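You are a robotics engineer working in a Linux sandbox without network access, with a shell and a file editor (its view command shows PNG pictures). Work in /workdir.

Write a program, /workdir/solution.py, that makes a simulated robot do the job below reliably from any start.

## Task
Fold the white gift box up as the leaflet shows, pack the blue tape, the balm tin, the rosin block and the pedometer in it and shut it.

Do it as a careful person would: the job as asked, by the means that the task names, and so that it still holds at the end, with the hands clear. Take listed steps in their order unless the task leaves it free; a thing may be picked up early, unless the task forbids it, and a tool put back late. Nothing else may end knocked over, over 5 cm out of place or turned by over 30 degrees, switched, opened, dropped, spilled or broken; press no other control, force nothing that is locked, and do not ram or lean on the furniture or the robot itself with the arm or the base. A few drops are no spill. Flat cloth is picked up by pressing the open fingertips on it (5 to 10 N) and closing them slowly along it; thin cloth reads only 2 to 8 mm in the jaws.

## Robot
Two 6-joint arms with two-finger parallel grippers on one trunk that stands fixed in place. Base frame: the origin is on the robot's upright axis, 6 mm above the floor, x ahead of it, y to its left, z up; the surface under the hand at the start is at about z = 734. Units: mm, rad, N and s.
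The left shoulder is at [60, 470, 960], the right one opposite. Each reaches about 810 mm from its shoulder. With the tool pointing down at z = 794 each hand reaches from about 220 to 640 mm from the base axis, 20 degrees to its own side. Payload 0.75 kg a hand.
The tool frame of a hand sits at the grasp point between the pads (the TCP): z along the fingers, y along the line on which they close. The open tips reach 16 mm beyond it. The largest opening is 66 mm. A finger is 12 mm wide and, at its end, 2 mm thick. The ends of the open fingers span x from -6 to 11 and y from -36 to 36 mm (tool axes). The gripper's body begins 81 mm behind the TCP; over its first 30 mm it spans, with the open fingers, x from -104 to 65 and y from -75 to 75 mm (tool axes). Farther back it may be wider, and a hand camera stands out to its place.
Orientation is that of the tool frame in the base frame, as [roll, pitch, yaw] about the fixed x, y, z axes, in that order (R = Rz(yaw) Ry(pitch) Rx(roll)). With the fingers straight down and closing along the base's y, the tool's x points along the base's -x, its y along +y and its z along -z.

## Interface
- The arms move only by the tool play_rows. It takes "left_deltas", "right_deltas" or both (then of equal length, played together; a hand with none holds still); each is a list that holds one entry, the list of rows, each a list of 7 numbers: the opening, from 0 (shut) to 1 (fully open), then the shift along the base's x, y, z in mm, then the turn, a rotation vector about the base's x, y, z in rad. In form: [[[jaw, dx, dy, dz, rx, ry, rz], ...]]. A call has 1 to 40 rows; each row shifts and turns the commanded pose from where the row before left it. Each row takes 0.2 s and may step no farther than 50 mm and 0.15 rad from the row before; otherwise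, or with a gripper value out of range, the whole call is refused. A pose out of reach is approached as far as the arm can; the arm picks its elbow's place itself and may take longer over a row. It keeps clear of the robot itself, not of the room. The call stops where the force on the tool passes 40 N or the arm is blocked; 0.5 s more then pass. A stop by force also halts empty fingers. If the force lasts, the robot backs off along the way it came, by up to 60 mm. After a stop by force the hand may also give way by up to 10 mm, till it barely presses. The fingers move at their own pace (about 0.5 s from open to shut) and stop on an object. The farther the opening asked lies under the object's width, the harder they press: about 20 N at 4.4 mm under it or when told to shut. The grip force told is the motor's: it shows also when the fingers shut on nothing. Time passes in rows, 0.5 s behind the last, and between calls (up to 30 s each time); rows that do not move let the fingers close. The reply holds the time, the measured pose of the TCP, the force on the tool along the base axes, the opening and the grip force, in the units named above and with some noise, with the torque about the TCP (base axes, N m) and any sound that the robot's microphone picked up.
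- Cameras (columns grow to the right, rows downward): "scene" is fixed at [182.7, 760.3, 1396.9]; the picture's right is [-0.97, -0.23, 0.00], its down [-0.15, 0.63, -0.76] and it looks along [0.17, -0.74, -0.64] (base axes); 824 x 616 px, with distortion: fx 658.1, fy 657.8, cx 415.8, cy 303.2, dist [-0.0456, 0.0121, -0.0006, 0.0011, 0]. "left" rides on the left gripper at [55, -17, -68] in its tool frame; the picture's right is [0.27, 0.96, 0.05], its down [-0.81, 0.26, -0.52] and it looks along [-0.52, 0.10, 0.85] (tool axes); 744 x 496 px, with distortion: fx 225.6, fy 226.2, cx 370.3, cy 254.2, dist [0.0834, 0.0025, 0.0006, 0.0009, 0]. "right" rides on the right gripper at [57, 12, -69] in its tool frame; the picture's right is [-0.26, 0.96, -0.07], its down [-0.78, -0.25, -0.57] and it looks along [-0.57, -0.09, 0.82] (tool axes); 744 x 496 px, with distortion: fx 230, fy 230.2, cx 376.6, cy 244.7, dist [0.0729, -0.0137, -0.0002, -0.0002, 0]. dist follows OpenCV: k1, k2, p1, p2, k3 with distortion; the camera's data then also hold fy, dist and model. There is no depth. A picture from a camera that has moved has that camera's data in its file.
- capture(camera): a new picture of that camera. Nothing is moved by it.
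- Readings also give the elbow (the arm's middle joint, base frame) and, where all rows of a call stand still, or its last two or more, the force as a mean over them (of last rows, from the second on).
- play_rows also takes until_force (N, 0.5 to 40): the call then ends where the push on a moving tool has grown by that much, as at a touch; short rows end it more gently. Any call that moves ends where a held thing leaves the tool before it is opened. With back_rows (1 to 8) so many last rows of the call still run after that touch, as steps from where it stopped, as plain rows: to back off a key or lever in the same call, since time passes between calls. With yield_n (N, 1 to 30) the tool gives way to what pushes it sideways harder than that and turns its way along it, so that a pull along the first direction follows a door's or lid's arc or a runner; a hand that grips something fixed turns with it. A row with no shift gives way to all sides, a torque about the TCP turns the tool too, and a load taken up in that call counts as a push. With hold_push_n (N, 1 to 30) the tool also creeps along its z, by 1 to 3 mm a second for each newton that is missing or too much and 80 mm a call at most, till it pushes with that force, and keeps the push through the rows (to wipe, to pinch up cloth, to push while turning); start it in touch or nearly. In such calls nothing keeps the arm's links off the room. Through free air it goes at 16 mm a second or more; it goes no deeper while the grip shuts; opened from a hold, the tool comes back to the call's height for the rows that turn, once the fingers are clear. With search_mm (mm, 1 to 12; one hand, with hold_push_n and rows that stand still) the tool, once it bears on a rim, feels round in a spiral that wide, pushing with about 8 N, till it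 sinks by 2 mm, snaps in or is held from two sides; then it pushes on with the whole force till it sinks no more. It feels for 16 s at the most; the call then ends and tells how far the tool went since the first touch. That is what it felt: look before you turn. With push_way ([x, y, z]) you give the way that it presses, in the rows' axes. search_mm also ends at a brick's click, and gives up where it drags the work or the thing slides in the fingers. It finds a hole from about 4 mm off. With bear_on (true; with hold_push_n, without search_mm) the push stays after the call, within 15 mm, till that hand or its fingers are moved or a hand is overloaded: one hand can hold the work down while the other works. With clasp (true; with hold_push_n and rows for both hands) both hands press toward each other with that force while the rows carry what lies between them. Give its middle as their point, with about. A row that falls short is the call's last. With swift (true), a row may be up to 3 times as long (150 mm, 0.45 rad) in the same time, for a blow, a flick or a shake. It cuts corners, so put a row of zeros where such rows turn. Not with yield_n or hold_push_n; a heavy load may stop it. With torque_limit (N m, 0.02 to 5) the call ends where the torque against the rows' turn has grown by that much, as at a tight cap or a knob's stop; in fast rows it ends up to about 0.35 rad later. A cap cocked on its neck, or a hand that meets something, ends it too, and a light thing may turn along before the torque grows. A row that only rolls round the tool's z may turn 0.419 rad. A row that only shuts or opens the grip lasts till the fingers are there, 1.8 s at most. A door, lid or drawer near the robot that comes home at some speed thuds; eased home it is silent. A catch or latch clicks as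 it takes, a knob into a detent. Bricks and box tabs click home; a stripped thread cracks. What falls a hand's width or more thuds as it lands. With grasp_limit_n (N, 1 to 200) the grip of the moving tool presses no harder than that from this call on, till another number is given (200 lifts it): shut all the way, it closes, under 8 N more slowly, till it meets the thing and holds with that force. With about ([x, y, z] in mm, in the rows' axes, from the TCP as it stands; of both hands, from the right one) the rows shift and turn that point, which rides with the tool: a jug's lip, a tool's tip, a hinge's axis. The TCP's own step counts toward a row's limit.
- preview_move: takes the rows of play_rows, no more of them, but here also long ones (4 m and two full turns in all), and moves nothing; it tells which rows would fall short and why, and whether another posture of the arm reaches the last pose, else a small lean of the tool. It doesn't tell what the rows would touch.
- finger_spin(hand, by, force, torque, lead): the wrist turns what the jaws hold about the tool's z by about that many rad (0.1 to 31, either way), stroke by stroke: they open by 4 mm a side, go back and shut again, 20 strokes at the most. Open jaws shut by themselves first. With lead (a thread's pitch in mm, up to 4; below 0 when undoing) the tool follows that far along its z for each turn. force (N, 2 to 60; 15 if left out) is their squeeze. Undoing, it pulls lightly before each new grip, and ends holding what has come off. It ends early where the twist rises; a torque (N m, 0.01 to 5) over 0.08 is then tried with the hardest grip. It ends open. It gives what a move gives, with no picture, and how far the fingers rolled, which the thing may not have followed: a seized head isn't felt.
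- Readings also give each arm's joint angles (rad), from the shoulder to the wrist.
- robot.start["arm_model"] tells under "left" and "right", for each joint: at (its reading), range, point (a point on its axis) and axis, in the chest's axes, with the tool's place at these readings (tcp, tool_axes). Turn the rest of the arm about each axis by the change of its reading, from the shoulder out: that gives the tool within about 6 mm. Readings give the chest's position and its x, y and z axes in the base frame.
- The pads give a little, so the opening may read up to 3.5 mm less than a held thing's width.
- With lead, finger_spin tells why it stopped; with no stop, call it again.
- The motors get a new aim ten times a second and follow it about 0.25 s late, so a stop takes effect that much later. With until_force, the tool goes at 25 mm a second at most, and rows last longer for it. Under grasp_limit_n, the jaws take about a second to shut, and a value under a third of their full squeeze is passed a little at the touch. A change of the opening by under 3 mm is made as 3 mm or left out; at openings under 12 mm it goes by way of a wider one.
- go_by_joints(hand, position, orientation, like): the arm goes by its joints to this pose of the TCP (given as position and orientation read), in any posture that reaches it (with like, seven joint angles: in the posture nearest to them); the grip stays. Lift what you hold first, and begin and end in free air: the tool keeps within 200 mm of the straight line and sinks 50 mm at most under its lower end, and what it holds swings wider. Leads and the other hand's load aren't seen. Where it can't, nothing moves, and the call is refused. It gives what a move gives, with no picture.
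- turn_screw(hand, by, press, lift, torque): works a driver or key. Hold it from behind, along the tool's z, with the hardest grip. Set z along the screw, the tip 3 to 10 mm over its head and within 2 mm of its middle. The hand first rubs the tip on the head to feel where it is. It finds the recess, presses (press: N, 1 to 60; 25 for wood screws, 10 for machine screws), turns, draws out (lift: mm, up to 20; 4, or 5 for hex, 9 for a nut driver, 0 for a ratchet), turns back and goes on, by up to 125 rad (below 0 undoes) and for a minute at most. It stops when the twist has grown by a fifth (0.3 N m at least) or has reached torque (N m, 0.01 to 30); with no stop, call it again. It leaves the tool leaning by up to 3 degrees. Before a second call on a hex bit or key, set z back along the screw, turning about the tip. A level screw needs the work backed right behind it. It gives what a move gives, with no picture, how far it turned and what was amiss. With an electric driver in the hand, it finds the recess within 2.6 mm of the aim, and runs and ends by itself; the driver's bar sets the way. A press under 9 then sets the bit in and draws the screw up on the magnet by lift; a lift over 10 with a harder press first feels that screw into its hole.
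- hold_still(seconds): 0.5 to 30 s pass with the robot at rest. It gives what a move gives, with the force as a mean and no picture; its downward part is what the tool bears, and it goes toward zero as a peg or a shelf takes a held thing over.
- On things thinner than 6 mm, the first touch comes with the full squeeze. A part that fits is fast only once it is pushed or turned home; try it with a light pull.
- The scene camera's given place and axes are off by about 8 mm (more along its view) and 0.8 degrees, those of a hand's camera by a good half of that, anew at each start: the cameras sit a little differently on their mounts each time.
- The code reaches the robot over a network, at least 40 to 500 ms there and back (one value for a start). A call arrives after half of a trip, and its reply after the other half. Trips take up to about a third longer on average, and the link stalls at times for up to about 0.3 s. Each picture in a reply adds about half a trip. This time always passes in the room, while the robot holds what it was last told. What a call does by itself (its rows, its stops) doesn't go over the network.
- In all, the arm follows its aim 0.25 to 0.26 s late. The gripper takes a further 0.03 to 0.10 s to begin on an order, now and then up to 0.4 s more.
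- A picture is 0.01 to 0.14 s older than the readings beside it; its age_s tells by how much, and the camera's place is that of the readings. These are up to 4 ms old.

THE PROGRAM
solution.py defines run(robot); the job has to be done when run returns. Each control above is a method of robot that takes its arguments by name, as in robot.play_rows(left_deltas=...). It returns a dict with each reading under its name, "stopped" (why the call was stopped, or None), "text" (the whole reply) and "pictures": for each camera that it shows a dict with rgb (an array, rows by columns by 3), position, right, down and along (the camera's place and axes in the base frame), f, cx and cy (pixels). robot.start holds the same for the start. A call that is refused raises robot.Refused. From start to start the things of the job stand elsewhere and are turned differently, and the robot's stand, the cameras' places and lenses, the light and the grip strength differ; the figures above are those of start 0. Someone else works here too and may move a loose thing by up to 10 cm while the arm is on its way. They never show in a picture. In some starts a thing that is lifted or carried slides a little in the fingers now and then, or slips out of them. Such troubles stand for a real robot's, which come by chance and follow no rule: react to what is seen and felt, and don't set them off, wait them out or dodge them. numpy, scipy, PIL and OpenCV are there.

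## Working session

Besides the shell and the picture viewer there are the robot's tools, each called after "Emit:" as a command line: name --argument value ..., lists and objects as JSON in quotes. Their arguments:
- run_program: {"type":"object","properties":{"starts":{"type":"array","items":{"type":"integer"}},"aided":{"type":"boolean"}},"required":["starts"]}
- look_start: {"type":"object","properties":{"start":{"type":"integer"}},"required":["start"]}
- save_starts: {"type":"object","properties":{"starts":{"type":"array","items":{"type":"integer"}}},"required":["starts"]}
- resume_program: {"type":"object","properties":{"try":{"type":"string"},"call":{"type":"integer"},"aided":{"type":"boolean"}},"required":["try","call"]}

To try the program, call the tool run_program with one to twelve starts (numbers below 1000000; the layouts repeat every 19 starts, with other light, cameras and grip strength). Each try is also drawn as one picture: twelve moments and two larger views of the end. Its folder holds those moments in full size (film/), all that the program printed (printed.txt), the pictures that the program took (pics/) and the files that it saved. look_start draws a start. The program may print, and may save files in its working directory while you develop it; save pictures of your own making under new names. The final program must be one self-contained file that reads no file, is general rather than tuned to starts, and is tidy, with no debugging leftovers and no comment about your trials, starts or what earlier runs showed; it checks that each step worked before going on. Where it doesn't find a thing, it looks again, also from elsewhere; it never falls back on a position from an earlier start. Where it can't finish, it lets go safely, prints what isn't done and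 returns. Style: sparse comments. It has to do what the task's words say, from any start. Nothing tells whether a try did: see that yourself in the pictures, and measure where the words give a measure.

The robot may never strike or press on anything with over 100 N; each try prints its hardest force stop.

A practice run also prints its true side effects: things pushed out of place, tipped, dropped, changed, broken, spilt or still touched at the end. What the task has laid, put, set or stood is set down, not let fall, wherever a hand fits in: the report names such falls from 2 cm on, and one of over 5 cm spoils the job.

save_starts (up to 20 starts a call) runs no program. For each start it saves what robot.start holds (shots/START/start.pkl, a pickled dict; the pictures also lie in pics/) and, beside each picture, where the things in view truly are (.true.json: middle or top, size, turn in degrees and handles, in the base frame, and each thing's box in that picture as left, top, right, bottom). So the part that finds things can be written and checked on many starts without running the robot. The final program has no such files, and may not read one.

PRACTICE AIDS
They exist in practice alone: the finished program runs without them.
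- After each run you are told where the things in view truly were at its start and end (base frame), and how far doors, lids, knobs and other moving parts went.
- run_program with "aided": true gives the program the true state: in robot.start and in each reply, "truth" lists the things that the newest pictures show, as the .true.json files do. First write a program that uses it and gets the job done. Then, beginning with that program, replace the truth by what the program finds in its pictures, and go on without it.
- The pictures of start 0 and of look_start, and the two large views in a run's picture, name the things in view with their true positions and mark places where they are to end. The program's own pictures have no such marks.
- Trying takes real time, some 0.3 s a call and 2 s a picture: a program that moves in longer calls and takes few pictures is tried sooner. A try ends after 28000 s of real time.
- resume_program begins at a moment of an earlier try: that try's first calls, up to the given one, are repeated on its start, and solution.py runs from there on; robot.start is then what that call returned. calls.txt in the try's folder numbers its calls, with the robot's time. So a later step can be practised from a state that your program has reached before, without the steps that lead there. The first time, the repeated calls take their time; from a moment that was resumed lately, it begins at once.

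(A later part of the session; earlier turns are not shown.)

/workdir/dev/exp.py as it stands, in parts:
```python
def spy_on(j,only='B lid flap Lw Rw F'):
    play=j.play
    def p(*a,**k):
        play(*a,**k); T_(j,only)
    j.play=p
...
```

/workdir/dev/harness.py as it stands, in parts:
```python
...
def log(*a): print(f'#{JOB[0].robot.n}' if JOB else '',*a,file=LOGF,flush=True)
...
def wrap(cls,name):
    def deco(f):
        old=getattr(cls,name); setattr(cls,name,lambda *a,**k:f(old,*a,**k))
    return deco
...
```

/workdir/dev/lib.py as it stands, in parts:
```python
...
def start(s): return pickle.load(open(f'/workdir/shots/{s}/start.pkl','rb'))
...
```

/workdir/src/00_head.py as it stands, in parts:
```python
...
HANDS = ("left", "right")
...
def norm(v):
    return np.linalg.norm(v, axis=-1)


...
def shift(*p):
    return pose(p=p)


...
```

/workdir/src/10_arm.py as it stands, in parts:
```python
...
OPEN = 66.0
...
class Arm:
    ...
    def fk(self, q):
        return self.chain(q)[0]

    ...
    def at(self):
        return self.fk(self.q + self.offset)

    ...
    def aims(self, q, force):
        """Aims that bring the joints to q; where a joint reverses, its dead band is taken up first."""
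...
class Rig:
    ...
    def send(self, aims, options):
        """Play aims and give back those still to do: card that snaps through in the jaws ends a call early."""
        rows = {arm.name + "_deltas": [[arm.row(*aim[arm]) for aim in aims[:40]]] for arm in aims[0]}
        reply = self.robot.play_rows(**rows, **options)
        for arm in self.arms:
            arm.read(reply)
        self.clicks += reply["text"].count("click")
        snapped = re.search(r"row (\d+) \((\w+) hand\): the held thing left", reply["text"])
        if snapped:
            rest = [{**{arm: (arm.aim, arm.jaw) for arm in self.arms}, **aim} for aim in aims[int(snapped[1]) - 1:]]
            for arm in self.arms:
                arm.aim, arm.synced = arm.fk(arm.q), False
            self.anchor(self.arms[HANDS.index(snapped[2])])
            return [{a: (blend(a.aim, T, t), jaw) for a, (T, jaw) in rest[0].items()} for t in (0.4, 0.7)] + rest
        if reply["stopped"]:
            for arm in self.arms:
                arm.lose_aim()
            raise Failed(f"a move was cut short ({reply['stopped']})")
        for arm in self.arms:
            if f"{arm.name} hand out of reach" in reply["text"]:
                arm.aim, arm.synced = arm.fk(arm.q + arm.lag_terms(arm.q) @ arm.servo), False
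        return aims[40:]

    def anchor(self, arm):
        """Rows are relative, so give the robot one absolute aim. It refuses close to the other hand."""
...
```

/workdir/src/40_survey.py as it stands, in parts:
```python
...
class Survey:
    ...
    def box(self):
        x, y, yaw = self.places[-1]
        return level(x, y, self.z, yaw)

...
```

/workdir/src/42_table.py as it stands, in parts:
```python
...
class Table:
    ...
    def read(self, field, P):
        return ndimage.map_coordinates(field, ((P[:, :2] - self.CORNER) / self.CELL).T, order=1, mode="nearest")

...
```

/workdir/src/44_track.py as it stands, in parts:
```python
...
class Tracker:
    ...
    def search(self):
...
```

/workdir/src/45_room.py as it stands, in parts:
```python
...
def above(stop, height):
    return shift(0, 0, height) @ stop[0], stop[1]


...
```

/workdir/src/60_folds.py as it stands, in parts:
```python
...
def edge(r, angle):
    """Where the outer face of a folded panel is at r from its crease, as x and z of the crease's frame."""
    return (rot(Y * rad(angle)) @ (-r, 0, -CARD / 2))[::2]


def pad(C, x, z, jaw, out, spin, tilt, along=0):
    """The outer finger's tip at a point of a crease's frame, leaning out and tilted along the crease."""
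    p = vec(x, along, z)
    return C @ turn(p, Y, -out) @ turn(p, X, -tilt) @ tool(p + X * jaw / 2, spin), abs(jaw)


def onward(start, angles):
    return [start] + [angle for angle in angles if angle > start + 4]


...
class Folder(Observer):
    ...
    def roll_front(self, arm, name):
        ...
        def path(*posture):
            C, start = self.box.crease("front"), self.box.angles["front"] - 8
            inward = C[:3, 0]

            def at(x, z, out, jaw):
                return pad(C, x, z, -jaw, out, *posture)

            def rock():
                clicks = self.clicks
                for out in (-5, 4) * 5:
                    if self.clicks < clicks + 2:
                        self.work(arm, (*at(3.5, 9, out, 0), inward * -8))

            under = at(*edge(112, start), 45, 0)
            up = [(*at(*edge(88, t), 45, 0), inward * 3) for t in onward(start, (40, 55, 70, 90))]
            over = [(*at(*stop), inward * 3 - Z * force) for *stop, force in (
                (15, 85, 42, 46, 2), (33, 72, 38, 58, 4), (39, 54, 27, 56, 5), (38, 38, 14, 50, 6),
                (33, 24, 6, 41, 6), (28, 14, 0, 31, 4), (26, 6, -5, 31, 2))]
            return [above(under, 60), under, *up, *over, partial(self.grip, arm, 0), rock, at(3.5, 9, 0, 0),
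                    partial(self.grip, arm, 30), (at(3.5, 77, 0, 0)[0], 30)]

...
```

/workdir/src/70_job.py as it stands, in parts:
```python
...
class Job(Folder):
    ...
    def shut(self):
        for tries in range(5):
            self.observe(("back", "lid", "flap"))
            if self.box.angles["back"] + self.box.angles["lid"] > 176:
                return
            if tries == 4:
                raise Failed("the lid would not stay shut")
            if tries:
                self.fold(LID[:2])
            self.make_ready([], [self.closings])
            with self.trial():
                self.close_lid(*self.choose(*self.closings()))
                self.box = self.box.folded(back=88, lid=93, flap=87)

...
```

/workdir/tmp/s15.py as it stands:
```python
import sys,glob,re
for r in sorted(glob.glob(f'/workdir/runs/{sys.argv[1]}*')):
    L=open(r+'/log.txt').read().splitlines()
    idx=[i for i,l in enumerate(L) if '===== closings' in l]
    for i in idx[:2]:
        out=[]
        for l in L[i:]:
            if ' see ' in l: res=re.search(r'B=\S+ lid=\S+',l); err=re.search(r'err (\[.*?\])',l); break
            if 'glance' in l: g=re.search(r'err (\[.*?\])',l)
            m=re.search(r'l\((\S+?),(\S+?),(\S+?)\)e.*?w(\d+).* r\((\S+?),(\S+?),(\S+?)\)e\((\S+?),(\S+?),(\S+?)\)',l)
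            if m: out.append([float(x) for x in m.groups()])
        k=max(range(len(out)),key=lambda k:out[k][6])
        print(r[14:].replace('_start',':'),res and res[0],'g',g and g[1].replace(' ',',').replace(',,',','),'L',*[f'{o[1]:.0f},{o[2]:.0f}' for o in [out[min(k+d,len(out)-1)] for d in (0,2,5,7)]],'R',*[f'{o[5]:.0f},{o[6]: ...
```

```bash
cd /workdir && (python3 tmp/s15.py 068; python3 tmp/s15.py 07) 2>&1 | cut -c1-170
```

```text
068:20 B=88 lid=95 g [,4.8,-0.3] L 66,32 66,32 66,32 66,32 R
068:24 B=53 lid=54 g [,1.2,-1.3] L 67,35 67,35 67,35 67,35 R
068:24 B=53 lid=54 g [,1.2,-1.4] L 59,70 62,80 62,80 62,80 R -102,40(-0) -102,40(-0)
068:25 B=90 lid=92 g [3.9,0.7] L 68,53 67,49 66,42 66,32 R -68,91(-3) -69,77(-1) -71,66(-1) -72,54(-1) -98,70(2)
068:27 B=88 lid=95 g [,0.2,-0.5] L 68,53 68,48 66,40 67,32 R -69,90(-4) -71,77(-3) -73,66(-3) -74,54(-3) -99,71(1)
068:29 B=88 lid=95 g [1.7,0.6] L 68,53 70,46 68,39 66,32 R -70,96(-5) -72,82(-4) -74,71(-4) -76,57(-5) -100,70(-0)
068:30 B=88 lid=95 g [,0.6,-0.2] L 68,54 66,50 65,42 67,32 R -68,90(-2) -70,78(-2) -71,65(-1) -71,54(-1) -99,70(1)
068:31 B=88 lid=95 g [2.4,2.4] L 68,53 68,48 67,41 68,32 R -69,90(-3) -71,77(-3) -72,66(-2) -73,56(-3) -99,71(1)
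068:35 B=88 lid=95 g [-0.3,0.8] L 69,55 69,50 67,40 67,33 R -69,97(-5) -71,83(-4) -74,69(-4) -75,53(-5) -99,71(1)
068:37 B=88 lid=95 g [2.1,1.4] L 69,52 69,46 68,40 68,32 R -69,89(-3) -72,77(-4) -74,67(-4) -75,55(-4) -99,70(1)
070:19 B=88 lid=95 g [2.3,2.1] L 68,53 65,49 64,42 66,32 R -67,90(-1) -69,77(-0) -69,68(1) -71,56(0) -99,72(1)
070:22 B=53 lid=56 g [3.3,2.5] L 65,34 65,34 65,34 65,34 R
070:22 B=53 lid=58 g [3.3,2.5] L 65,34 65,34 65,34 65,34 R
070:24 B=89 lid=94 g [1.8,2.,] L 68,54 67,51 65,43 66,33 R -69,95(-5) -70,81(-2) -72,69(-2) -73,56(-2) -101,70(-1)
070:25 B=88 lid=95 g [3.9,1.5] L 68,54 66,51 64,45 68,32 R -66,90(-1) -67,78(1) -69,67(1) -69,57(2) -99,72(1)
070:26 B=88 lid=95 g [0.1,1.4] L 69,54 68,52 65,44 67,32 R -65,95(-1) -66,81(2) -69,67(1) -70,52(1) -99,71(1)
070:28 B=88 lid=95 g [,1.7,-0.1] L 67,53 66,51 65,43 66,32 R -67,88(-1) -67,76(1) -68,63(2) -69,53(2) -100,70(0)
070:32 B=88 lid=95 g [2.3,0.1] L 68,54 67,50 66,42 67,32 R -66,90(-1) -68,78(0) -69,66(1) -70,54(0) -99,71(1)
070:33 B=89 lid=93 g [1.1,1.1] L 69,54 67,50 65,44 67,32 R -65,92(-0) -68,79(0) -69,67(1) -70,55(1) -99,72(1)
070:36 B=88 lid=95 g [3.5,1.1] L 68,54 66,50 64,45 66,32 R -66,92(-1) -68,78(0) -68,67(1) -70,55(1) -100,72(-0)
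072:39 B=88 lid=95 g [1.6,1.6] L 70,52 67,50 65,44 67,32 R -69,90(-2) -69,76(-0) -71,66(-1) -72,55(-1) -102,70(-2)
072:41 B=88 lid=95 g [1.6,1.9] L 68,54 64,51 63,45 65,32 R -65,90(-0) -67,76(1) -68,66(2) -69,54(2) -100,71(0)
072:42 B=90 lid=92 g [,0.4,-1.,] L 68,54 66,52 64,45 66,32 R -66,95(-2) -68,81(-0) -70,68(-0) -70,56(1) -101,72(-1)
072:42 B=89 lid=94 g [,1.1,-1.4] L 64,63 64,64 55,66 52,71 R -54,114(3) -61,96(3) -65,76(3) -68,57(3) -101,71(-1)
072:44 B=88 lid=95 g [3.8,0.5] L 69,53 66,50 64,45 67,32 R -66,89(-0) -67,77(1) -68,66(1) -70,55(1) -99,70(1)
072:48 B=51 lid=45 g [1.8,4.,] L 68,53 66,51 64,46 63,43 R -66,90(-1) -67,78(1) -70,66(-0) -71,53(-0) -99,69(1)
072:48 B=88 lid=94 g [1.9,3.8] L 68,53 67,51 64,44 66,31 R -68,91(-2) -68,79(0) -69,67(1) -71,55(0) -100,70(0)
072:50 B=88 lid=95 g [1.,0.1] L 67,53 66,50 64,42 66,33 R -67,88(-1) -68,77(0) -70,65(-0) -72,55(-1) -101,72(-1)
072:54 B=89 lid=93 g [,1.1,-0.5] L 68,54 66,51 64,44 65,33 R -66,92(-2) -68,79(0) -70,66(0) -69,57(2) -101,71(-1)
072:56 B=88 lid=95 g [4.4,3.5] L 68,53 65,51 64,45 67,32 R -65,89(0) -67,77(1) -68,66(2) -69,54(2) -100,71(0)
```

```bash
cd /workdir && dev/p <<'E'
sub('src/70_job.py','self.box.angles["lid"] > 176','self.box.angles["lid"] > 168')
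E
n=$(grep -n "===== roll_front" runs/072_start49/log.txt | head -1 | cut -d: -f1); sed -n "$((n-2)),$((n+75))p" runs/072_start49/log.txt | cut -c1-190 | sed 's/  */ /g'; cat tmp/s14.py; python3 tmp/s14.py 072
```

```text
#397 l(84,51,72.0)e(2,1,-3)w30F(-2,-0,4)8
#403 see (341,96,7) Ls=85 Rs=86 Lf=80 Rf=87 Lb=-15 Rb=-11 F=22 | err [ 1.3 -0.9] 0.1 q 581 236 658
#403 ===== roll_front cost 0.71 | r j1 0.07 room 41 [-90,0] | l j4 0.39 room 73 [(0,60),0,(20,-50)] | apart 22
#405 glance (341,96,7) Ls=85 Rs=86 Lf=80 Rf=87 Lb=-15 Rb=-11 F=22 | err [ 1.1 -1.2] 0.0 q 248 104 295
#406 l(1,55,12.1)e(-1,0,-1)w0F(1,3,2)6
#407 l(1,55,3.5)e(-1,0,0)w0F(-0,0,-19)19
#408 l(1,55,3.5)e(-1,1,0)w0F(-0,1,-19)20
#409 glance (341,96,7) Ls=85 Rs=86 Lf=80 Rf=87 Lb=-15 Rb=-11 F=21 | err [ 1.5 -1.3] 0.1 q 93 61 101
#410 l(1,55,3.5)e(-1,1,0)w0F(-0,-0,-19)20 r(-0,-196,31.4)e(-0,0,-0)w0F(0,-0,1)13
#411 l(0,56,3.3)e(-2,1,0)w0F(0,-1,-20)20 r(-1,-104,84.8)e(-1,-28,77)w0F(-109,60,-110)17
#412 l(-0,56,3.5)e(-2,1,0)w0F(0,-3,-21)6 r(2,-73,15.0)e(2,3,8)w30F(-1,1,-5)14
#412 [ stopped in row 30 (right hand): the held thing left the tool; the commanded pose is now the measured one ]
#414 l(-0,56,3.4)e(-2,2,0)w0F(-0,1,-19)17 r(2,-73,13.3)e(2,3,6)w30F(-0,2,-5)32
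#415 l(-0,58,3.4)e(-2,4,0)w0F(-1,-3,-21)17 r(4,-76,13.2)e(4,-0,6)w16F(-1,4,-6)33
#416 l(-0,56,5.0)e(-2,2,2)w0F(-0,-4,-23)2 r(7,-98,22.6)e(7,-15,14)w8F(-1,3,-12)29
#417 l(-0,56,5.0)e(-2,2,2)w0F(-0,-4,-23)3 r(4,-102,14.6)e(4,-19,6)w8F(0,7,-11)30
#418 l(0,57,5.0)e(-1,2,2)w0F(-0,-4,-24)2 r(8,-100,22.2)e(8,-17,13)w9F(-2,4,-12)31
#419 l(0,57,5.0)e(-1,2,2)w0F(-0,-4,-24)2 r(6,-103,13.8)e(6,-19,5)w8F(-1,7,-10)30
#420 l(0,57,5.0)e(-1,2,2)w0F(-0,-4,-24)2 r(7,-101,23.1)e(7,-17,14)w8F(-1,4,-13)30
#421 l(0,57,5.0)e(-1,2,2)w0F(-0,-4,-24)2 r(5,-102,13.9)e(5,-19,5)w8F(-2,6,-9)29
#422 l(1,57,4.9)e(-1,3,2)w0F(-0,-4,-23)1 r(7,-99,22.6)e(7,-16,14)w9F(-1,4,-13)29
#423 l(1,57,4.9)e(-1,3,2)w0F(-0,-4,-23)2 r(5,-103,13.9)e(5,-20,5)w8F(-1,7,-9)30
#424 l(1,57,4.9)e(-1,3,2)w0F(-0,-4,-24)2 r(8,-101,22.6)e(8,-18,14)w9F(-1,4,-12)30
#425 l(1,57,4.9)e(-1,3,2)w0F(-0,-4,-24)2 r(5,-101,13.7)e(5,-18,5)w8F(-1,7,-9)29
#426 l(1,57,4.9)e(-0,3,2)w0F(-1,-6,-24)3 r(11,-94,20.1)e(11,-11,11)w8F(-3,9,-9)30
#427 l(1,57,4.9)e(-0,3,2)w0F(-1,-6,-24)3 r(8,-87,24.3)e(8,-4,15)w30F(-1,7,-12)8
#428 l(1,57,4.9)e(-0,3,2)w0F(-1,-5,-24)2 r(7,-88,89.1)e(7,-4,12)w30F(-1,7,-10)9
#430 l(13,42,84.1)e(11,-12,21)w0F(1,-1,-21)9
#436 see (347,84,7) Ls=88 Rs=87 Lf=86 Rf=87 Lb=-14 Rb=-11 F=52 T=54 I=63 | err [ 1.3 -0.3] 0.2 Lf-5 T+6 q 621 211 655
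#436 ===== roll_front cost 0.38 | r j1 0.10 room 81 [-90,0] | l j4 0.41 room 73 [(0,60),0,(20,-50)] | apart 22
#438 glance (347,84,8) Ls=88 Rs=87 Lf=86 Rf=87 Lb=-15 Rb=-11 F=52 T=60 I=63 | err [ 1. -0.4] 0.2 Lf-5 q 274 74 294
#439 l(-1,56,13.5)e(-2,1,0)w0F(-0,-1,-1)5
#440 l(2,55,12.7)e(0,1,-1)w0F(-0,-3,-1)12
#441 l(4,55,3.5)e(2,0,0)w0F(-0,1,-19)23
#442 l(4,55,3.4)e(2,1,0)w0F(-0,1,-19)24
#443 glance (347,84,8) Ls=88 Rs=87 Lf=80 Rf=87 Lb=-15 Rb=-11 F=52 T=54 I=63 | err [0.7 0.1] 0.1 T+6 q 96 41 106
#444 l(4,55,3.4)e(2,1,0)w0F(-0,0,-19)24 r(0,-169,83.1)e(0,0,-1)w0F(0,-1,1)5
#445 l(4,55,3.4)e(2,1,0)w0F(-0,0,-20)23 r(-1,-80,67.0)e(-1,-4,60)w53F(-99,-40,-55)23
#446 l(4,55,3.6)e(2,1,0)w0F(-0,-1,-20)6 r(1,-65,55.4)e(1,11,48)w44F(-8,-60,-6)20
#446 [ stopped in row 12 (right hand): the force on the tool passed its limit at 40 N (the readings are from after the stop); the commanded pose is now the m ]
#447 l(4,55,3.7)e(-0,-0,0)w0F(0,-1,-0)4 r(-1,-171,101.9)e(-1,-2,-34)w0F(-14,-45,33)9
#448 l(4,55,3.7)e(-0,-0,0)w0F(0,-1,-0)5 r(-0,-173,131.9)e(-0,-4,-4)w0F(-2,1,2)10
#448 >> !#448 a move was cut short (stopped in row 12 (right hand): the force on the tool!
#448 trial > fold > stroke > perform > work > move > play > send
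#449 l(4,55,3.8)e(0,-0,0)w0F(-0,-0,-0)4 r(-0,-173,131.9)e(-0,-4,-4)w0F(-2,1,2)8
#450 l(3,55,69.7)e(-1,-0,-4)w0F(1,4,5)9 r(-0,-173,131.9)e(-0,-4,-4)w0F(-2,1,2)9
#452 r(-2,-175,128.1)e(-2,-2,-4)w0F(-1,-1,2)17
#453 r(-4,-178,129.6)e(-2,-3,-3)w0F(-1,-0,2)16
#458 see (347,85,8) Ls=88 Rs=86 Lf=85 Rf=86 Lb=-15 Rb=-11 F=46 T=56 I=57 | err [ 1.6 -0.6] 0.1 Lf+3 Rf+3 q 664 233 699
#458 ===== roll_front cost 0.39 | r j1 0.10 room 74 [-90,0] | l j4 0.41 room 73 [(0,60),0,(20,-50)] | apart 23
#460 glance (347,85,8) Ls=88 Rs=86 Lf=85 Rf=86 Lb=-15 Rb=-11 F=46 T=57 I=57 | err [ 1.1 -0.8] 0.2 Lf+3 Rf+3 q 272 72 293
#461 l(2,53,14.5)e(1,-1,1)w0F(1,-1,-3)6
#462 l(2,54,14.1)e(1,-1,1)w0F(1,0,-1)6
#463 l(2,56,3.5)e(0,1,0)w0F(-1,-0,-19)24
#464 l(2,56,3.4)e(0,1,0)w0F(-1,-0,-19)24
#465 glance (347,85,8) Ls=88 Rs=86 Lf=85 Rf=86 Lb=-15 Rb=-11 F=46 T=56 I=57 | err [ 0.8 -0.4] 0.1 Lf+3 Rf+3 q 95 41 99
#466 l(2,55,3.4)e(0,1,0)w0F(-1,-1,-19)24 r(-1,-178,73.7)e(-1,-1,-1)w0F(2,2,-1)6
#467 l(2,55,3.4)e(0,1,0)w0F(-1,-1,-19)23 r(-1,-178,75.2)e(-1,-1,1)w0F(1,4,-2)13
#468 l(2,55,3.4)e(0,1,0)w0F(-1,-1,-19)24 r(1,-177,75.8)e(1,-0,1)w0F(1,3,-2)15
#469 l(2,55,3.4)e(0,1,0)w0F(-1,-1,-19)24 r(-1,-177,72.9)e(-1,-0,-2)w0F(-1,-1,2)7
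#470 l(2,55,3.4)e(-0,1,0)w0F(-1,-1,-19)24 r(-3,-84,65.1)e(-3,-8,58)w49F(-102,-31,-59)15
#471 l(2,56,3.4)e(0,3,0)w0F(-1,-3,-21)6 r(-0,-71,62.2)e(-0,5,55)w55F(-57,-101,-19)13
#471 [ stopped in row 9 (right hand): the force on the tool passed its limit at 40 N (the readings are from after the stop); the commanded pose is now the me ]
#472 l(2,56,3.5)e(-0,-0,0)w0F(0,-0,-0)5 r(-1,-178,117.4)e(-1,-2,-9)w0F(-4,-11,8)9
#473 l(2,56,3.5)e(-0,-0,0)w0F(0,-0,-0)6 r(0,-178,123.1)e(0,-2,-3)w0F(-2,-2,3)9
#473 >> !#473 a move was cut short (stopped in row 9 (right hand): the force on the tool !
#473 trial > fold > stroke > perform > work > move > play > send
#474 l(2,56,3.7)e(0,-0,0)w0F(1,1,0)2 r(0,-178,123.6)e(0,-1,-3)w0F(-2,-2,2)9
#475 l(2,58,71.7)e(-0,2,-2)w0F(-0,0,2)9 r(0,-178,123.6)e(0,-1,-3)w0F(-2,-2,2)8
#477 r(-1,-180,116.6)e(-1,-2,-7)w0F(-1,-5,6)6
#478 r(-2,-182,115.0)e(-0,-2,-7)w0F(-2,-5,5)11
#483 see (347,86,9) Ls=88 Rs=86 Lf=84 Rf=88 Lb=-15 Rb=-11 F=41 T=56 I=60 | err [ 0.9 -0.1] 0.2 T+4 q 659 224 701
#483 ===== roll_front cost 0.45 | r j1 0.09 room 68 [-90,0] | l j4 0.40 room 73 [(0,60),0,(20,-50)] | apart 23
#485 glance (347,86,9) Ls=88 Rs=86 Lf=84 Rf=88 Lb=-15 Rb=-11 F=41 T=59 I=60 | err [ 0.7 -0.5] 0.1 q 272 68 289
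#486 l(3,54,13.6)e(1,-0,0)w0F(-0,-1,-1)6
#487 l(1,55,3.4)e(-1,1,0)w0F(-1,-1,-19)25
#488 l(1,55,3.3)e(-1,1,0)w0F(-0,-0,-19)24
#489 glance (347,86,9) Ls=88 Rs=86 Lf=84 Rf=88 Lb=-15 Rb=-11 F=41 T=56 I=60 | err [1.4 0.1] 0.1 T+4 q 98 39 102
import glob,re,sys
for f in sorted(sum([glob.glob(f'/workdir/runs/{p}*/log.txt') for p in sys.argv[1:]],[])):
    t=open(f).read()
    for m in re.finditer(r'===== roll_front(.*?)\n(.*?) see ',t,re.S):
        o=[]
        for l in m[2].splitlines():
            r=re.search(r'r\((.*?)\)e\((.*?)\)w(\d+)F\(.*?\)(\d+)',l)
            if r and int(r[3])>3 and float(r[1].split(',')[2])<30: o.append(f"{float(r[1].split(',')[2]):.0f}/{r[4]}")
            if 'click' in l: o.append('C'*l.count('click'))
            if 'stopped in' in l and '[' in l: o.append('STOP')
        print(f[14:25],re.search(r'\[(.*?)\]',m[1])[1],' '.join(o))
072_start39 -90,0 13/19 STOP 11/12 10/13 11/33 10/31 11/18 9/30 10/18 CC 9/20 7/9
072_start40 -90,12 13/14 STOP 10/25 11/17 12/22 12/25 11/18 CC 11/19 10/11
072_start41 -90,12 13/28 13/36 13/35 13/30 12/17 12/32 12/20 CC 11/19 10/7
072_start42 -90,12 12/21 12/13 13/28 12/26 12/13 11/27 11/13 CC 11/11 9/12
072_start44 -90,12 15/28 15/36 15/27 14/28 14/16 14/27 13/16 CC 13/12 13/14
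072_start46 -90,0 16/20 16/13 17/34 16/32 16/18 CC 16/15 15/8
072_start48 -90,12 13/25 13/24 14/21 14/28 14/11 CC 13/16 13/5
072_start49 -90,0 15/14 STOP 13/32 13/33 23/29 15/30 22/31 14/30 23/30 14/29 23/29 14/30 23/30 14/29 20/30 24/8
072_start49 -90,0 STOP
072_start49 -90,0 STOP
072_start49 -90,0 STOP
072_start50 -90,12 14/25 14/16 14/32 14/29 13/16 13/27 13/19 CC 12/18 13/6
072_start53 -90,12 13/22 STOP 11/29 11/14 11/28 11/31 10/20 10/28 10/20 CC 10/19 10/16
072_start54 -90,12 14/26 14/29 14/30 13/29 13/15 12/27 12/18 CC 12/16 12/21
072_start56 -90,12 14/25 14/17 14/34 13/32 13/15 13/27 12/19 CC 12/16 10/25
```

```bash
cd /workdir && cat dev/exp.py dev/build.py; ls runs/072_start49/ | tr '\n' ' '; for s in 39 46; do n=$(grep -n "===== roll_front" runs/072_start$s/log.txt | head -1 | cut -d: -f1); sed -n "$((n-1)),$((n+22))p" runs/072_start$s/log.txt | grep -v glance | cut -c1-150 | sed 's/  */ /g' | awk 'NR<3||/ r\(/||/click/'; done; grep -h "===== roll_front" runs/07[02]*/log.txt | sed 's/.*| l/l/' | cut -d' ' -f6 | sort | uniq -c
```

```text
def spy_on(j,only='B lid flap Lw Rw F'):
    play=j.play
    def p(*a,**k):
        play(*a,**k); T_(j,only)
    j.play=p
def T_(j,only='B lid flap Lw Rw F'):
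    j.robot.capture(camera='scene'); j.robot.capture(camera='right')
    b=true_box(j); log('   TRUE',b and (xyyaw(j.gauge@b.place),' '.join(f'{s}={b.angles[n]:.0f}'+'?'*(n not in b.seen) for n,s in SHORT.items() if s in only.split())))
def e1(j):
    j.observe(('back','lid')); spy_on(j)
    j.close_lid(*j.choose(*j.closings())); del j.play
    raise Failed('end')
def e2(j):
    j.observe(('back','lid')); spy_on(j)
    j.close_lid(*j.choose(*j.closings())); del j.play
    j.box = j.box.folded(back=88, lid=91, flap=90)
    j.observe(('back','lid')); j.dwell(30); T_(j); j.dwell(30); T_(j)
    raise Failed('end')
def e3(j):
    @wrap(Job,'close_lid')
    def _(old,j,*a):
        spy_on(j)
        try: old(j,*a)
        finally: del j.play
        j.dwell(30); T_(j); j.dwell(30); T_(j)
def e4(j):
    j.observe(('front',)); play=j.play
    def p(paths,*a,**k):
        path=paths.get(j.right,[])
        if len(path)<45: return play(paths,*a,**k)
        n=len(path)-40; play({j.right:path[:n]},*a,**k)
        for i in range(n,len(path),3): play({j.right:path[i:i+3]},*a,**k); T_(j,'F T I Lf Rf Ls Rs')
    j.play=p
    j.stroke(*j.choose(*j.roll_front(j.right,'inner')))
    raise Failed('end')
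import sys, glob, base64, zlib, os
a=sys.argv[1:]
src=''.join(open(f).read() for f in sorted(glob.glob('/workdir/src/*.py')))
if a[:1]!=['final']:
    o=dict(x.split('=') for x in a); st='None'
    if 'from' in o:
        run,n=o['from'].split(':'); st=repr(base64.b64encode(open(f'/workdir/runs/{run}/ck_{n}.pkl','rb').read())); print('resume',f'runs/{run}','call',n)
    src+=f'\nSTATE={st}\nOPT={o!r}\n'+open('/workdir/dev/harness.py').read()
    if 'exp' in o: src+=open('/workdir/dev/exp.py').read()
compile(src,'solution.py','exec')
open('/workdir/solution.py','w').write(src)
calls.txt ck_138.pkl ck_164.pkl ck_188.pkl ck_249.pkl ck_272.pkl ck_295.pkl ck_337.pkl ck_354.pkl ck_373.pkl ck_398.pkl ck_431.pkl ck_454.pkl ck_479.pkl ck_500.pkl data.pkl film film.png log.txt mapviews.pkl pics printed.txt solution.py #387 see (356,79,7) Ls=88 Rs=87 Lf=85 Rf=87 Lb=-17 Rb=-12 F=22 lid=-2 | err [1.4 0.2] 0.1 q 537 231 607
#387 ===== roll_front cost 0.42 | r j1 0.10 room 43 [-90,0] | l j4 0.45 room 73 [(0,60),0,(20,-50)] | apart 22
#396 l(-0,55,3.5)e(-1,1,0)w0F(-0,-1,-20)27 r(-1,-196,33.9)e(-0,0,0)w0F(-1,-1,0)11
#397 l(-0,55,3.4)e(-1,2,0)w0F(-1,-2,-20)26 r(-1,-91,89.1)e(-1,-15,82)w0F(-99,-22,-87)15
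#398 l(-1,55,3.5)e(-1,2,0)w0F(-0,-1,-20)4 r(4,-73,13.3)e(4,3,6)w31F(1,3,-7)19
#400 l(-1,56,3.5)e(-2,2,0)w0F(-0,-2,-20)15 r(4,-73,11.1)e(4,3,4)w30F(-0,3,-5)12
#401 l(-1,57,3.3)e(-1,4,0)w0F(-1,-4,-22)18 r(6,-78,10.5)e(6,-2,3)w15F(-3,5,-4)13
#402 l(-5,55,3.6)e(-5,2,0)w0F(2,-0,-21)15 r(-3,-86,10.7)e(-3,-3,2)w9F(3,-5,-3)33
#403 l(-6,55,3.6)e(-6,1,0)w0F(2,1,-20)15 r(-5,-86,10.0)e(-5,-3,1)w8F(2,-4,-3)31
#404 l(-6,55,3.6)e(-6,1,0)w0F(2,1,-20)16 r(-5,-87,10.7)e(-5,-4,2)w9F(4,-6,-3)18
#405 l(-6,55,3.5)e(-6,1,0)w0F(2,1,-20)16 r(-5,-86,9.1)e(-5,-3,0)w8F(3,-3,-3)30
#406 l(-6,55,3.6)e(-6,1,0)w0F(2,1,-20)17 r(-5,-87,10.0)e(-5,-4,1)w9F(4,-7,-2)18
#406 [ heard: click, click ]
#407 l(-5,56,3.1)e(-5,2,-0)w0F(2,0,-20)19 r(-1,-85,8.9)e(-1,-2,-0)w8F(1,3,-2)20
#408 l(-5,56,3.2)e(-5,2,-0)w0F(1,-0,-20)18 r(-0,-84,7.4)e(-0,-1,-2)w30F(-0,1,1)9
#409 l(-5,56,3.2)e(-5,2,-0)w0F(1,-0,-20)17 r(-0,-84,74.7)e(-0,-1,-2)w30F(-1,-0,2)8
#408 see (353,75,5) Ls=87 Rs=88 Lf=85 Rf=86 Lb=-13 Rb=-12 F=20 | err [ 2.5 -0. ] 0.4 q 609 244 659
#408 ===== roll_front cost 0.41 | r j1 0.12 room 39 [-90,0] | l j4 0.40 room 73 [(0,60),0,(20,-50)] | apart 21
#415 l(3,55,3.9)e(-0,1,1)w0F(0,-2,-21)23 r(0,-196,28.5)e(0,0,-1)w0F(-1,-2,2)13
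#416 l(4,56,3.9)e(0,2,1)w0F(0,-3,-22)26 r(-0,-99,86.4)e(-0,-23,79)w0F(-108,23,-105)15
#417 l(3,56,3.9)e(0,2,1)w0F(0,-3,-22)27 r(3,-72,15.6)e(3,4,8)w32F(0,1,-7)20
#418 l(4,57,3.6)e(0,3,0)w0F(0,-3,-22)26 r(4,-75,15.7)e(4,1,8)w21F(-1,4,-8)13
#419 l(0,55,3.8)e(-3,1,1)w0F(2,0,-21)24 r(-1,-85,17.2)e(-1,-2,8)w9F(2,-5,-7)34
#420 l(-0,54,3.8)e(-3,0,1)w0F(2,0,-20)23 r(-2,-85,16.3)e(-2,-2,7)w9F(2,-3,-8)32
#421 l(-0,54,4.0)e(-4,0,1)w0F(2,1,-20)23 r(-3,-86,16.0)e(-3,-2,7)w9F(4,-5,-7)18
#421 [ heard: click, click ]
#422 l(0,54,3.5)e(-3,1,0)w0F(2,1,-20)25 r(-2,-85,15.9)e(-2,-2,7)w8F(2,3,-7)15
#423 l(-0,54,3.7)e(-3,0,0)w0F(2,1,-20)26 r(-0,-83,15.4)e(-0,0,6)w30F(1,1,-4)8
#424 l(-0,54,3.7)e(-3,0,0)w0F(2,1,-20)27 r(0,-83,76.2)e(0,-0,-1)w30F(1,0,0)8
     28 [(0,60),0,(20,-50)]
```

```bash
cd /workdir && sed -n 409,420p runs/072_start49/calls.txt | cut -c1-400; echo; sed -n 398,404p runs/072_start39/calls.txt | cut -c1-300; cat runs/072_start49/printed.txt | cut -c1-600; grep -h "\[ " runs/07*/log.txt | grep -v "err\|calibrated\|gauge" | sed 's/^#[0-9]* *//; s/[0-9.]\+/N/g' | sort | uniq -c | sort -rn | head -20
```

```text
409 1164.8 s capture
410 1167.4 s play_rows
411 1176.2 s play_rows
412 1183.3 s play_rows
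413 1184.3 s go_by_joints
414 1185.7 s play_rows
415 1188.4 s play_rows
416 1190.7 s play_rows
417 1192.4 s play_rows
418 1194.0 s play_rows
419 1195.6 s play_rows
420 1197.2 s play_rows

398 1062.1 s play_rows
399 1062.9 s go_by_joints
400 1064.1 s play_rows
401 1066.1 s play_rows
402 1067.7 s play_rows
403 1069.2 s play_rows
404 1070.6 s play_rows
[382,90,8 c2.2] [382,90,8 c2.2] holds start start [394,93,14 c0.7] holds holds fold fold fold [349,93,6 c0.5] holds fold strai strai start roll roll !#448 a move was cut short (stopped in row 12 (right hand): the force on the tool! roll !#473 a move was cut short (stopped in row 9 (right hand): the force on the tool ! roll !#494 a move was cut short (stopped in row 11 (right hand): the force on the tool! FAIL #504 fold_front:1842>fold:1834 Failed('the inner would not fold')
     24 [ heard: click, click ]
     12 [ stopped in row N (right hand): the held thing left the tool; the commanded pose is now the measured one ]
      3 [ stopped in row N (right hand): the force on the tool passed its limit at N N (the readings are from after the stop); the commanded pose is now the me ]
      3 [ stopped in row N (right hand): the force on the tool passed its limit at N N (the readings are from after the stop); the commanded pose is now the m ]
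      3 [ stopped in row N (left hand): the force on the tool passed its limit at N N (the readings are from after the stop); the commanded pose is now the mea ]
      1 [ right hand out of reach, approached as far as the arm can: row N (row N: the arm would meet the other arm; short by N mm and N rad) ]
```

```bash
cd /workdir && cat > solution.py <<'E'
def run(robot):
    for l in robot.start["text"].splitlines():
        if not any(k in l[:22] for k in ("joint angles","elbow","chest","orientation","torque")): print(l[:400])
    print(robot.start.get("stopped"))
    r=robot.capture(camera="scene")
    print([(t['name'][15:],t.get('now')) for t in r.get('truth',[]) if 'white' in t['name']])
E
```

```text
(no output)
```

Emit:
resume_program --try "runs/072_start49" --call 416 --aided true

```text
start 49: the program ran to its end; ended at 1191 s after 1 calls; force stops 0; side effects: lifter box front is still touched; lifter box inner is still touched; picture: runs/073_start49/film.png
truly, at the start (base frame, mm): white gift box middle [322.0, 103.0, 751.0], turned -19.0 degrees; blue tape middle [344.0, -268.0, 763.0], turned 24.0 degrees; white gift box inside top [322.0, 105.0, 752.0], turned -19.0 degrees; balm tin middle [399.0, -328.0, 763.0], turned 137.0 degrees; rosin block middle [465.0, -250.0, 763.0], turned 156.0 degrees; pedometer middle [404.0, -202.0, 762.0], turned 104.0 degrees; gift goods tray middle [405.0, -258.0, 754.0], turned -32.0 degrees; white gift box right front ear middle [384.0, -38.0, 751.0], turned to -0.0 degrees (shut 90.0, open 0.0); white gift box front wall middle [285.0, -1.0, 751.0], turned to -0.0 degrees (shut 90.0, open 0.0); white gift box right side middle [421.0, 68.0, 751.0], turned to 0.0 degrees (shut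 90.0, open 0.0); white gift box wall top middle [276.0, -27.0, 751.0], turned to -0.0 degrees (shut 90.0, open 0.0); white gift box inner wall middle [267.0, -52.0, 751.0], turned to 0.0 degrees (shut 90.0, open 0.0); white gift box left front ear middle [185.0, 32.0, 751.0], turned to -0.0 degrees (shut 90.0, open 0.0); white gift box left side middle [222.0, 138.0, 751.0], turned to 0.0 degrees (shut 90.0, open 0.0); white gift box right back ear middle [458.0, 172.0, 751.0], turned to 0.0 degrees (shut 90.0, open 0.0); white gift box back wall middle [358.0, 208.0, 751.0], turned to -0.0 degrees (shut 90.0, open 0.0)
truly, at the end (base frame, mm): white gift box middle [345.0, 82.0, 756.0], turned 8.0 degrees; blue tape middle [344.0, -268.0, 763.0], turned 24.0 degrees; white gift box inside top [345.0, 84.0, 757.0], turned 8.0 degrees; balm tin middle [399.0, -328.0, 763.0], turned 137.0 degrees; rosin block middle [465.0, -250.0, 763.0], turned 156.0 degrees; pedometer middle [404.0, -202.0, 762.0], turned 104.0 degrees; white gift box inner wall middle [356.0, 4.0, 786.0], turned to 109.4 degrees (shut 90.0, open 0.0); white gift box front wall middle [357.0, -2.0, 784.0], turned to 90.4 degrees (shut 90.0, open 0.0); white gift box wall top middle [356.0, 2.0, 809.0], turned to 70.7 degrees (shut 90.0, open 0.0); white gift box back wall middle [331.0, 192.0, 751.0], turned to 3.0 degrees (shut 90.0, open 0.0); white gift box right front ear middle [408.0, 8.0, 784.0], turned to 89.9 degrees (shut 90.0, open 0.0); white gift box right back ear middle [417.0, 203.0, 773.0], turned to -10.8 degrees (shut 90.0, open 0.0); white gift box left back ear middle [244.0, 180.0, 774.0], turned to -14.6 degrees (shut 90.0, open 0.0); white gift box left side middle [265.0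, 73.0, 780.0], turned to 90.1 degrees (shut 90.0, open 0.0); white gift box right side middle [426.0, 94.0, 779.0], turned to 90.1 degrees (shut 90.0, open 0.0); white gift box lid middle [317.0, 296.0, 751.0], turned to -0.0 degrees (shut 90.0, open 0.0)
truly, parts that move: white gift box right front ear turns from 90 (shut) to 0 (open) degrees: -0 at the start, -24.5 to 149.6 on the way, 89.9 at the end; white gift box front wall turns from 90 (shut) to 0 (open) degrees: -0 at the start, -0 to 90.5 on the way, 90.4 at the end; white gift box right side turns from 90 (shut) to 0 (open) degrees: 0 at the start, 0 to 144.9 on the way, 90.1 at the end; white gift box wall top turns from 90 (shut) to 0 (open) degrees: -0 at the start, -0.1 to 97.4 on the way, 70.7 at the end; white gift box inner wall turns from 90 (shut) to 0 (open) degrees: 0 at the start, 0 to 109.5 on the way, 109.4 at the end; white gift box left front ear turns from 90 (shut) to 0 (open) degrees: -0 at the start, -30.7 to 138.6 on the way, 89.9 at the end; white gift box left side turns from 90 (shut) to 0 (open) degrees: 0 at the start, 0 to 147.3 on the way, 90.1 at the end; white gift box right back ear turns from 90 (shut) to 0 (open) degrees: 0 at the start, -24.4 to 0.4 on the way, -10.8 at the end
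t: 1190.7
left_position: [336.6, 157.3, 772.3]
left_wrist_force: [1.3, -2.0, 0.5]
left_width: 0.0
left_finger_force: 25.9
right_position: [359.4, 0.5, 790.7]
right_wrist_force: [15.3, 26.5, -4.6]
right_width: 8.4
right_finger_force: 32.5
right joints allow a turn about the tool's z of: [2.094, -3.84]
None
[('', None), ('inside', None), ('inner wall', 109.4), ('front wall', 90.4), ('wall top', 70.7), ('back wall', 3.1), ('right front ear', 89.9), ('right back ear', -10.8), ('left back ear', -14.6), ('left side', 90.1), ('right side', 90.1), ('lid', -0.0)]
```

```bash
cd /workdir && cat > tmp/s16.py <<'E'
import glob,re,collections
H=collections.Counter()
for f in sorted(glob.glob('/workdir/runs/07[02]*/log.txt')+glob.glob('/workdir/runs/068*/log.txt')):
    L=open(f).read().splitlines(); name=''; last=None
    for i,l in enumerate(L):
        if '=====' in l: name=l.split()[2]
        ms=re.findall(r'([lr])\((.*?)\)e\((.*?)\)w(\d+)F\((.*?)\)(\d+)',l)
        if len(ms)==2:
            for a,p,e,w,F,r in ms:
                if w=='0' and float(p.split(',')[2])<8 and float(F.split(',')[2])<-14 and name!='holds':
                    H[int(r)//2*2]+=1
                    if int(r)<10 and 'stopped' not in L[i+1] and last!=(f,name): print(f[14:25],name,re.sub(' +',' ',l)); last=f,name
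print(sorted(H.items()))
E
python3 tmp/s16.py
```

```text
072_start49 roll_front #416 l(-0,56,5.0)e(-2,2,2)w0F(-0,-4,-23)2 r(7,-98,22.6)e(7,-15,14)w8F(-1,3,-12)29
[(0, 1), (2, 12), (4, 9), (6, 8), (12, 1), (14, 33), (16, 38), (18, 39), (20, 340), (22, 757), (24, 884), (26, 643), (28, 499), (30, 253), (32, 103), (34, 23)]
```

```bash
cd /workdir && dev/p <<'E'
sub('src/10_arm.py','''        """Play aims and give back those still to do: card that snaps through in the jaws ends a call early."""''',
'''        """Play aims and give back those still to do. Card that snaps through in the jaws makes both hands go slack."""''',
'''        snapped = re.search(r"row (\\d+) \\((\\w+) hand\\): the held thing left", reply["text"])
        if snapped:
            rest = [{**{arm: (arm.aim, arm.jaw) for arm in self.arms}, **aim} for aim in aims[int(snapped[1]) - 1:]]
            for arm in self.arms:
                arm.aim, arm.synced = arm.fk(arm.q), False
            self.anchor(self.arms[HANDS.index(snapped[2])])
''','''        snapped = re.search(r"row (\\d+) \\(\\w+ hand\\): the held thing left", reply["text"])
        holders = [arm for arm in self.arms if arm.force[2] < -15]
        slack = any(arm not in aims[0] and norm(reply[arm.name + "_wrist_force"]) < 9 for arm in holders)
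        if snapped or (slack and not reply["stopped"]):
            row = int(snapped[1]) if snapped else len(aims[:40])
            rest = [{**{arm: (arm.aim, arm.jaw) for arm in self.arms}, **aim} for aim in aims[row - 1:]]
            for arm in self.arms:
                arm.aim, arm.synced = arm.fk(arm.q), False
                if arm not in holders:
                    self.anchor(arm)
''')
sub('src/60_folds.py','''            under = at(*edge(112, start), 45, 0)
            up = [(*at(*edge(88, t), 45, 0), inward * 3) for t in onward(start, (40, 55, 70, 90))]
            over = [(*at(*stop), inward * 3 - Z * force) for *stop, force in (
                (15, 85, 42, 46, 2), (33, 72, 38, 58, 4), (39, 54, 27, 56, 5), (38, 38, 14, 50, 6),
                (33, 24, 6, 41, 6), (28, 14, 0, 31, 4), (26, 6, -5, 31, 2))]
            return [above(under, 60), under, *up, *over, partial(self.grip, arm, 0), rock, at(3.5, 9, 0, 0),
''','''            if self.box.angles["top"] < 30:
                under = at(*edge(112, start), 45, 0)
                come = above(under, 60), under
                up = [at(*edge(88, t), 45, 0) for t in onward(start, (40, 55, 70, 90))]
                over = (15, 85, 42, 46, 2), (33, 72, 38, 58, 4), (39, 54, 27, 56, 5), (38, 38, 14, 50, 6), (33, 24, 6, 41, 6)
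            else:
                up = [pad(C, *edge(38, t), OPEN, 38, *posture) for t in onward(start - 5, (40, 55, 70, 90))]
                come = (up[0][0] @ shift(0, 0, -65), OPEN), up[0]
                over = (39, 56, 30, 46, 4), (38, 38, 14, 41, 6), (33, 24, 6, 36, 6)
            over += (28, 14, 0, 31, 4), (26, 6, -5, 31, 2)
            return [*come, *[(*stop, inward * 3) for stop in up], *[(*at(*stop), inward * 3 - Z * n) for *stop, n in over],
                    partial(self.grip, arm, 0), rock, at(3.5, 9, 0, 0),
''')
E
cat >> dev/exp.py <<'E'
def e5(j):
    @wrap(Job,'perform')
    def _(old,j,*a):
        spy_on(j,'F T I Lf Rf Ls Rs')
        try: old(j,*a)
        finally: del j.play
E
python3 dev/build.py to=fold_front from=072_start49:431 exp=e5
```

```text
resume runs/072_start49 call 431
```

Emit:
resume_program --try "runs/072_start49" --call 431 --aided true

```text
start 49: the program ran to its end; ended at 1387 s after 104 calls; force stops 1, the hardest at 40 N; side effects: none; picture: runs/074_start49/film.png
truly, at the start (base frame, mm): white gift box middle [322.0, 103.0, 751.0], turned -19.0 degrees; blue tape middle [344.0, -268.0, 763.0], turned 24.0 degrees; white gift box inside top [322.0, 105.0, 752.0], turned -19.0 degrees; balm tin middle [399.0, -328.0, 763.0], turned 137.0 degrees; rosin block middle [465.0, -250.0, 763.0], turned 156.0 degrees; pedometer middle [404.0, -202.0, 762.0], turned 104.0 degrees; gift goods tray middle [405.0, -258.0, 754.0], turned -32.0 degrees; white gift box right front ear middle [384.0, -38.0, 751.0], turned to -0.0 degrees (shut 90.0, open 0.0); white gift box front wall middle [285.0, -1.0, 751.0], turned to -0.0 degrees (shut 90.0, open 0.0); white gift box right side middle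 [421.0, 68.0, 751.0], turned to 0.0 degrees (shut 90.0, open 0.0); white gift box wall top middle [276.0, -27.0, 751.0], turned to -0.0 degrees (shut 90.0, open 0.0); white gift box inner wall middle [267.0, -52.0, 751.0], turned to 0.0 degrees (shut 90.0, open 0.0); white gift box left front ear middle [185.0, 32.0, 751.0], turned to -0.0 degrees (shut 90.0, open 0.0); white gift box left side middle [222.0, 138.0, 751.0], turned to 0.0 degrees (shut 90.0, open 0.0); white gift box right back ear middle [458.0, 172.0, 751.0], turned to 0.0 degrees (shut 90.0, open 0.0); white gift box back wall middle [358.0, 208.0, 751.0], turned to -0.0 degrees (shut 90.0, open 0.0)
truly, at the end (base frame, mm): white gift box middle [340.0, 87.0, 751.0], turned 8.0 degrees; blue tape middle [344.0, -268.0, 763.0], turned 24.0 degrees; white gift box inside top [340.0, 89.0, 752.0], turned 8.0 degrees; balm tin middle [399.0, -328.0, 763.0], turned 137.0 degrees; rosin block middle [465.0, -250.0, 763.0], turned 156.0 degrees; pedometer middle [404.0, -202.0, 762.0], turned 104.0 degrees; white gift box lid middle [309.0, 301.0, 751.0], turned to -0.0 degrees (shut 90.0, open 0.0); white gift box right back ear middle [411.0, 208.0, 775.0], turned to -10.8 degrees (shut 90.0, open 0.0); white gift box right lid wing middle [403.0, 318.0, 751.0], turned to 1.2 degrees (shut 90.0, open 0.0); gift goods tray middle [405.0, -258.0, 754.0], turned -32.0 degrees; white gift box left back ear middle [237.0, 182.0, 774.0], turned to -14.6 degrees (shut 90.0, open 0.0); white gift box back wall middle [324.0, 197.0, 751.0], turned to -0.0 degrees (shut 90.0, open 0.0); white gift box lid flap middle [295.0, 401.0, 751.0], turned to 0.0 degrees (shut 90.0, open 0.0); white gift box left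 lid wing middle [214.0, 290.0, 751.0], turned to 1.2 degrees (shut 90.0, open 0.0); white gift box right side middle [421.0, 99.0, 775.0], turned to 88.6 degrees (shut 90.0, open 0.0); white gift box left side middle [259.0, 75.0, 775.0], turned to 88.7 degrees (shut 90.0, open 0.0)
truly, parts that move: white gift box right front ear turns from 90 (shut) to 0 (open) degrees: -0 at the start, -0 to 91 on the way, 89.6 at the end; white gift box front wall turns from 90 (shut) to 0 (open) degrees: -0 at the start, -0 to 90.5 on the way, 89.5 at the end; white gift box right side turns from 90 (shut) to 0 (open) degrees: 0 at the start, 0 to 90.1 on the way, 88.6 at the end; white gift box wall top turns from 90 (shut) to 0 (open) degrees: -0 at the start, -0 to 77.9 on the way, 77.7 at the end; white gift box inner wall turns from 90 (shut) to 0 (open) degrees: 0 at the start, 0 to 113 on the way, 101.3 at the end; white gift box left front ear turns from 90 (shut) to 0 (open) degrees: -0 at the start, -0 to 91 on the way, 89.6 at the end; white gift box left side turns from 90 (shut) to 0 (open) degrees: 0 at the start, 0 to 90.1 on the way, 88.7 at the end; white gift box right back ear turns from 90 (shut) to 0 (open) degrees: 0 at the start, -10.8 to 0 on the way, -10.8 at the end
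roll !#454 a move was cut short (stopped in row 1 (left hand): the force on the tool p! roll DONE
```

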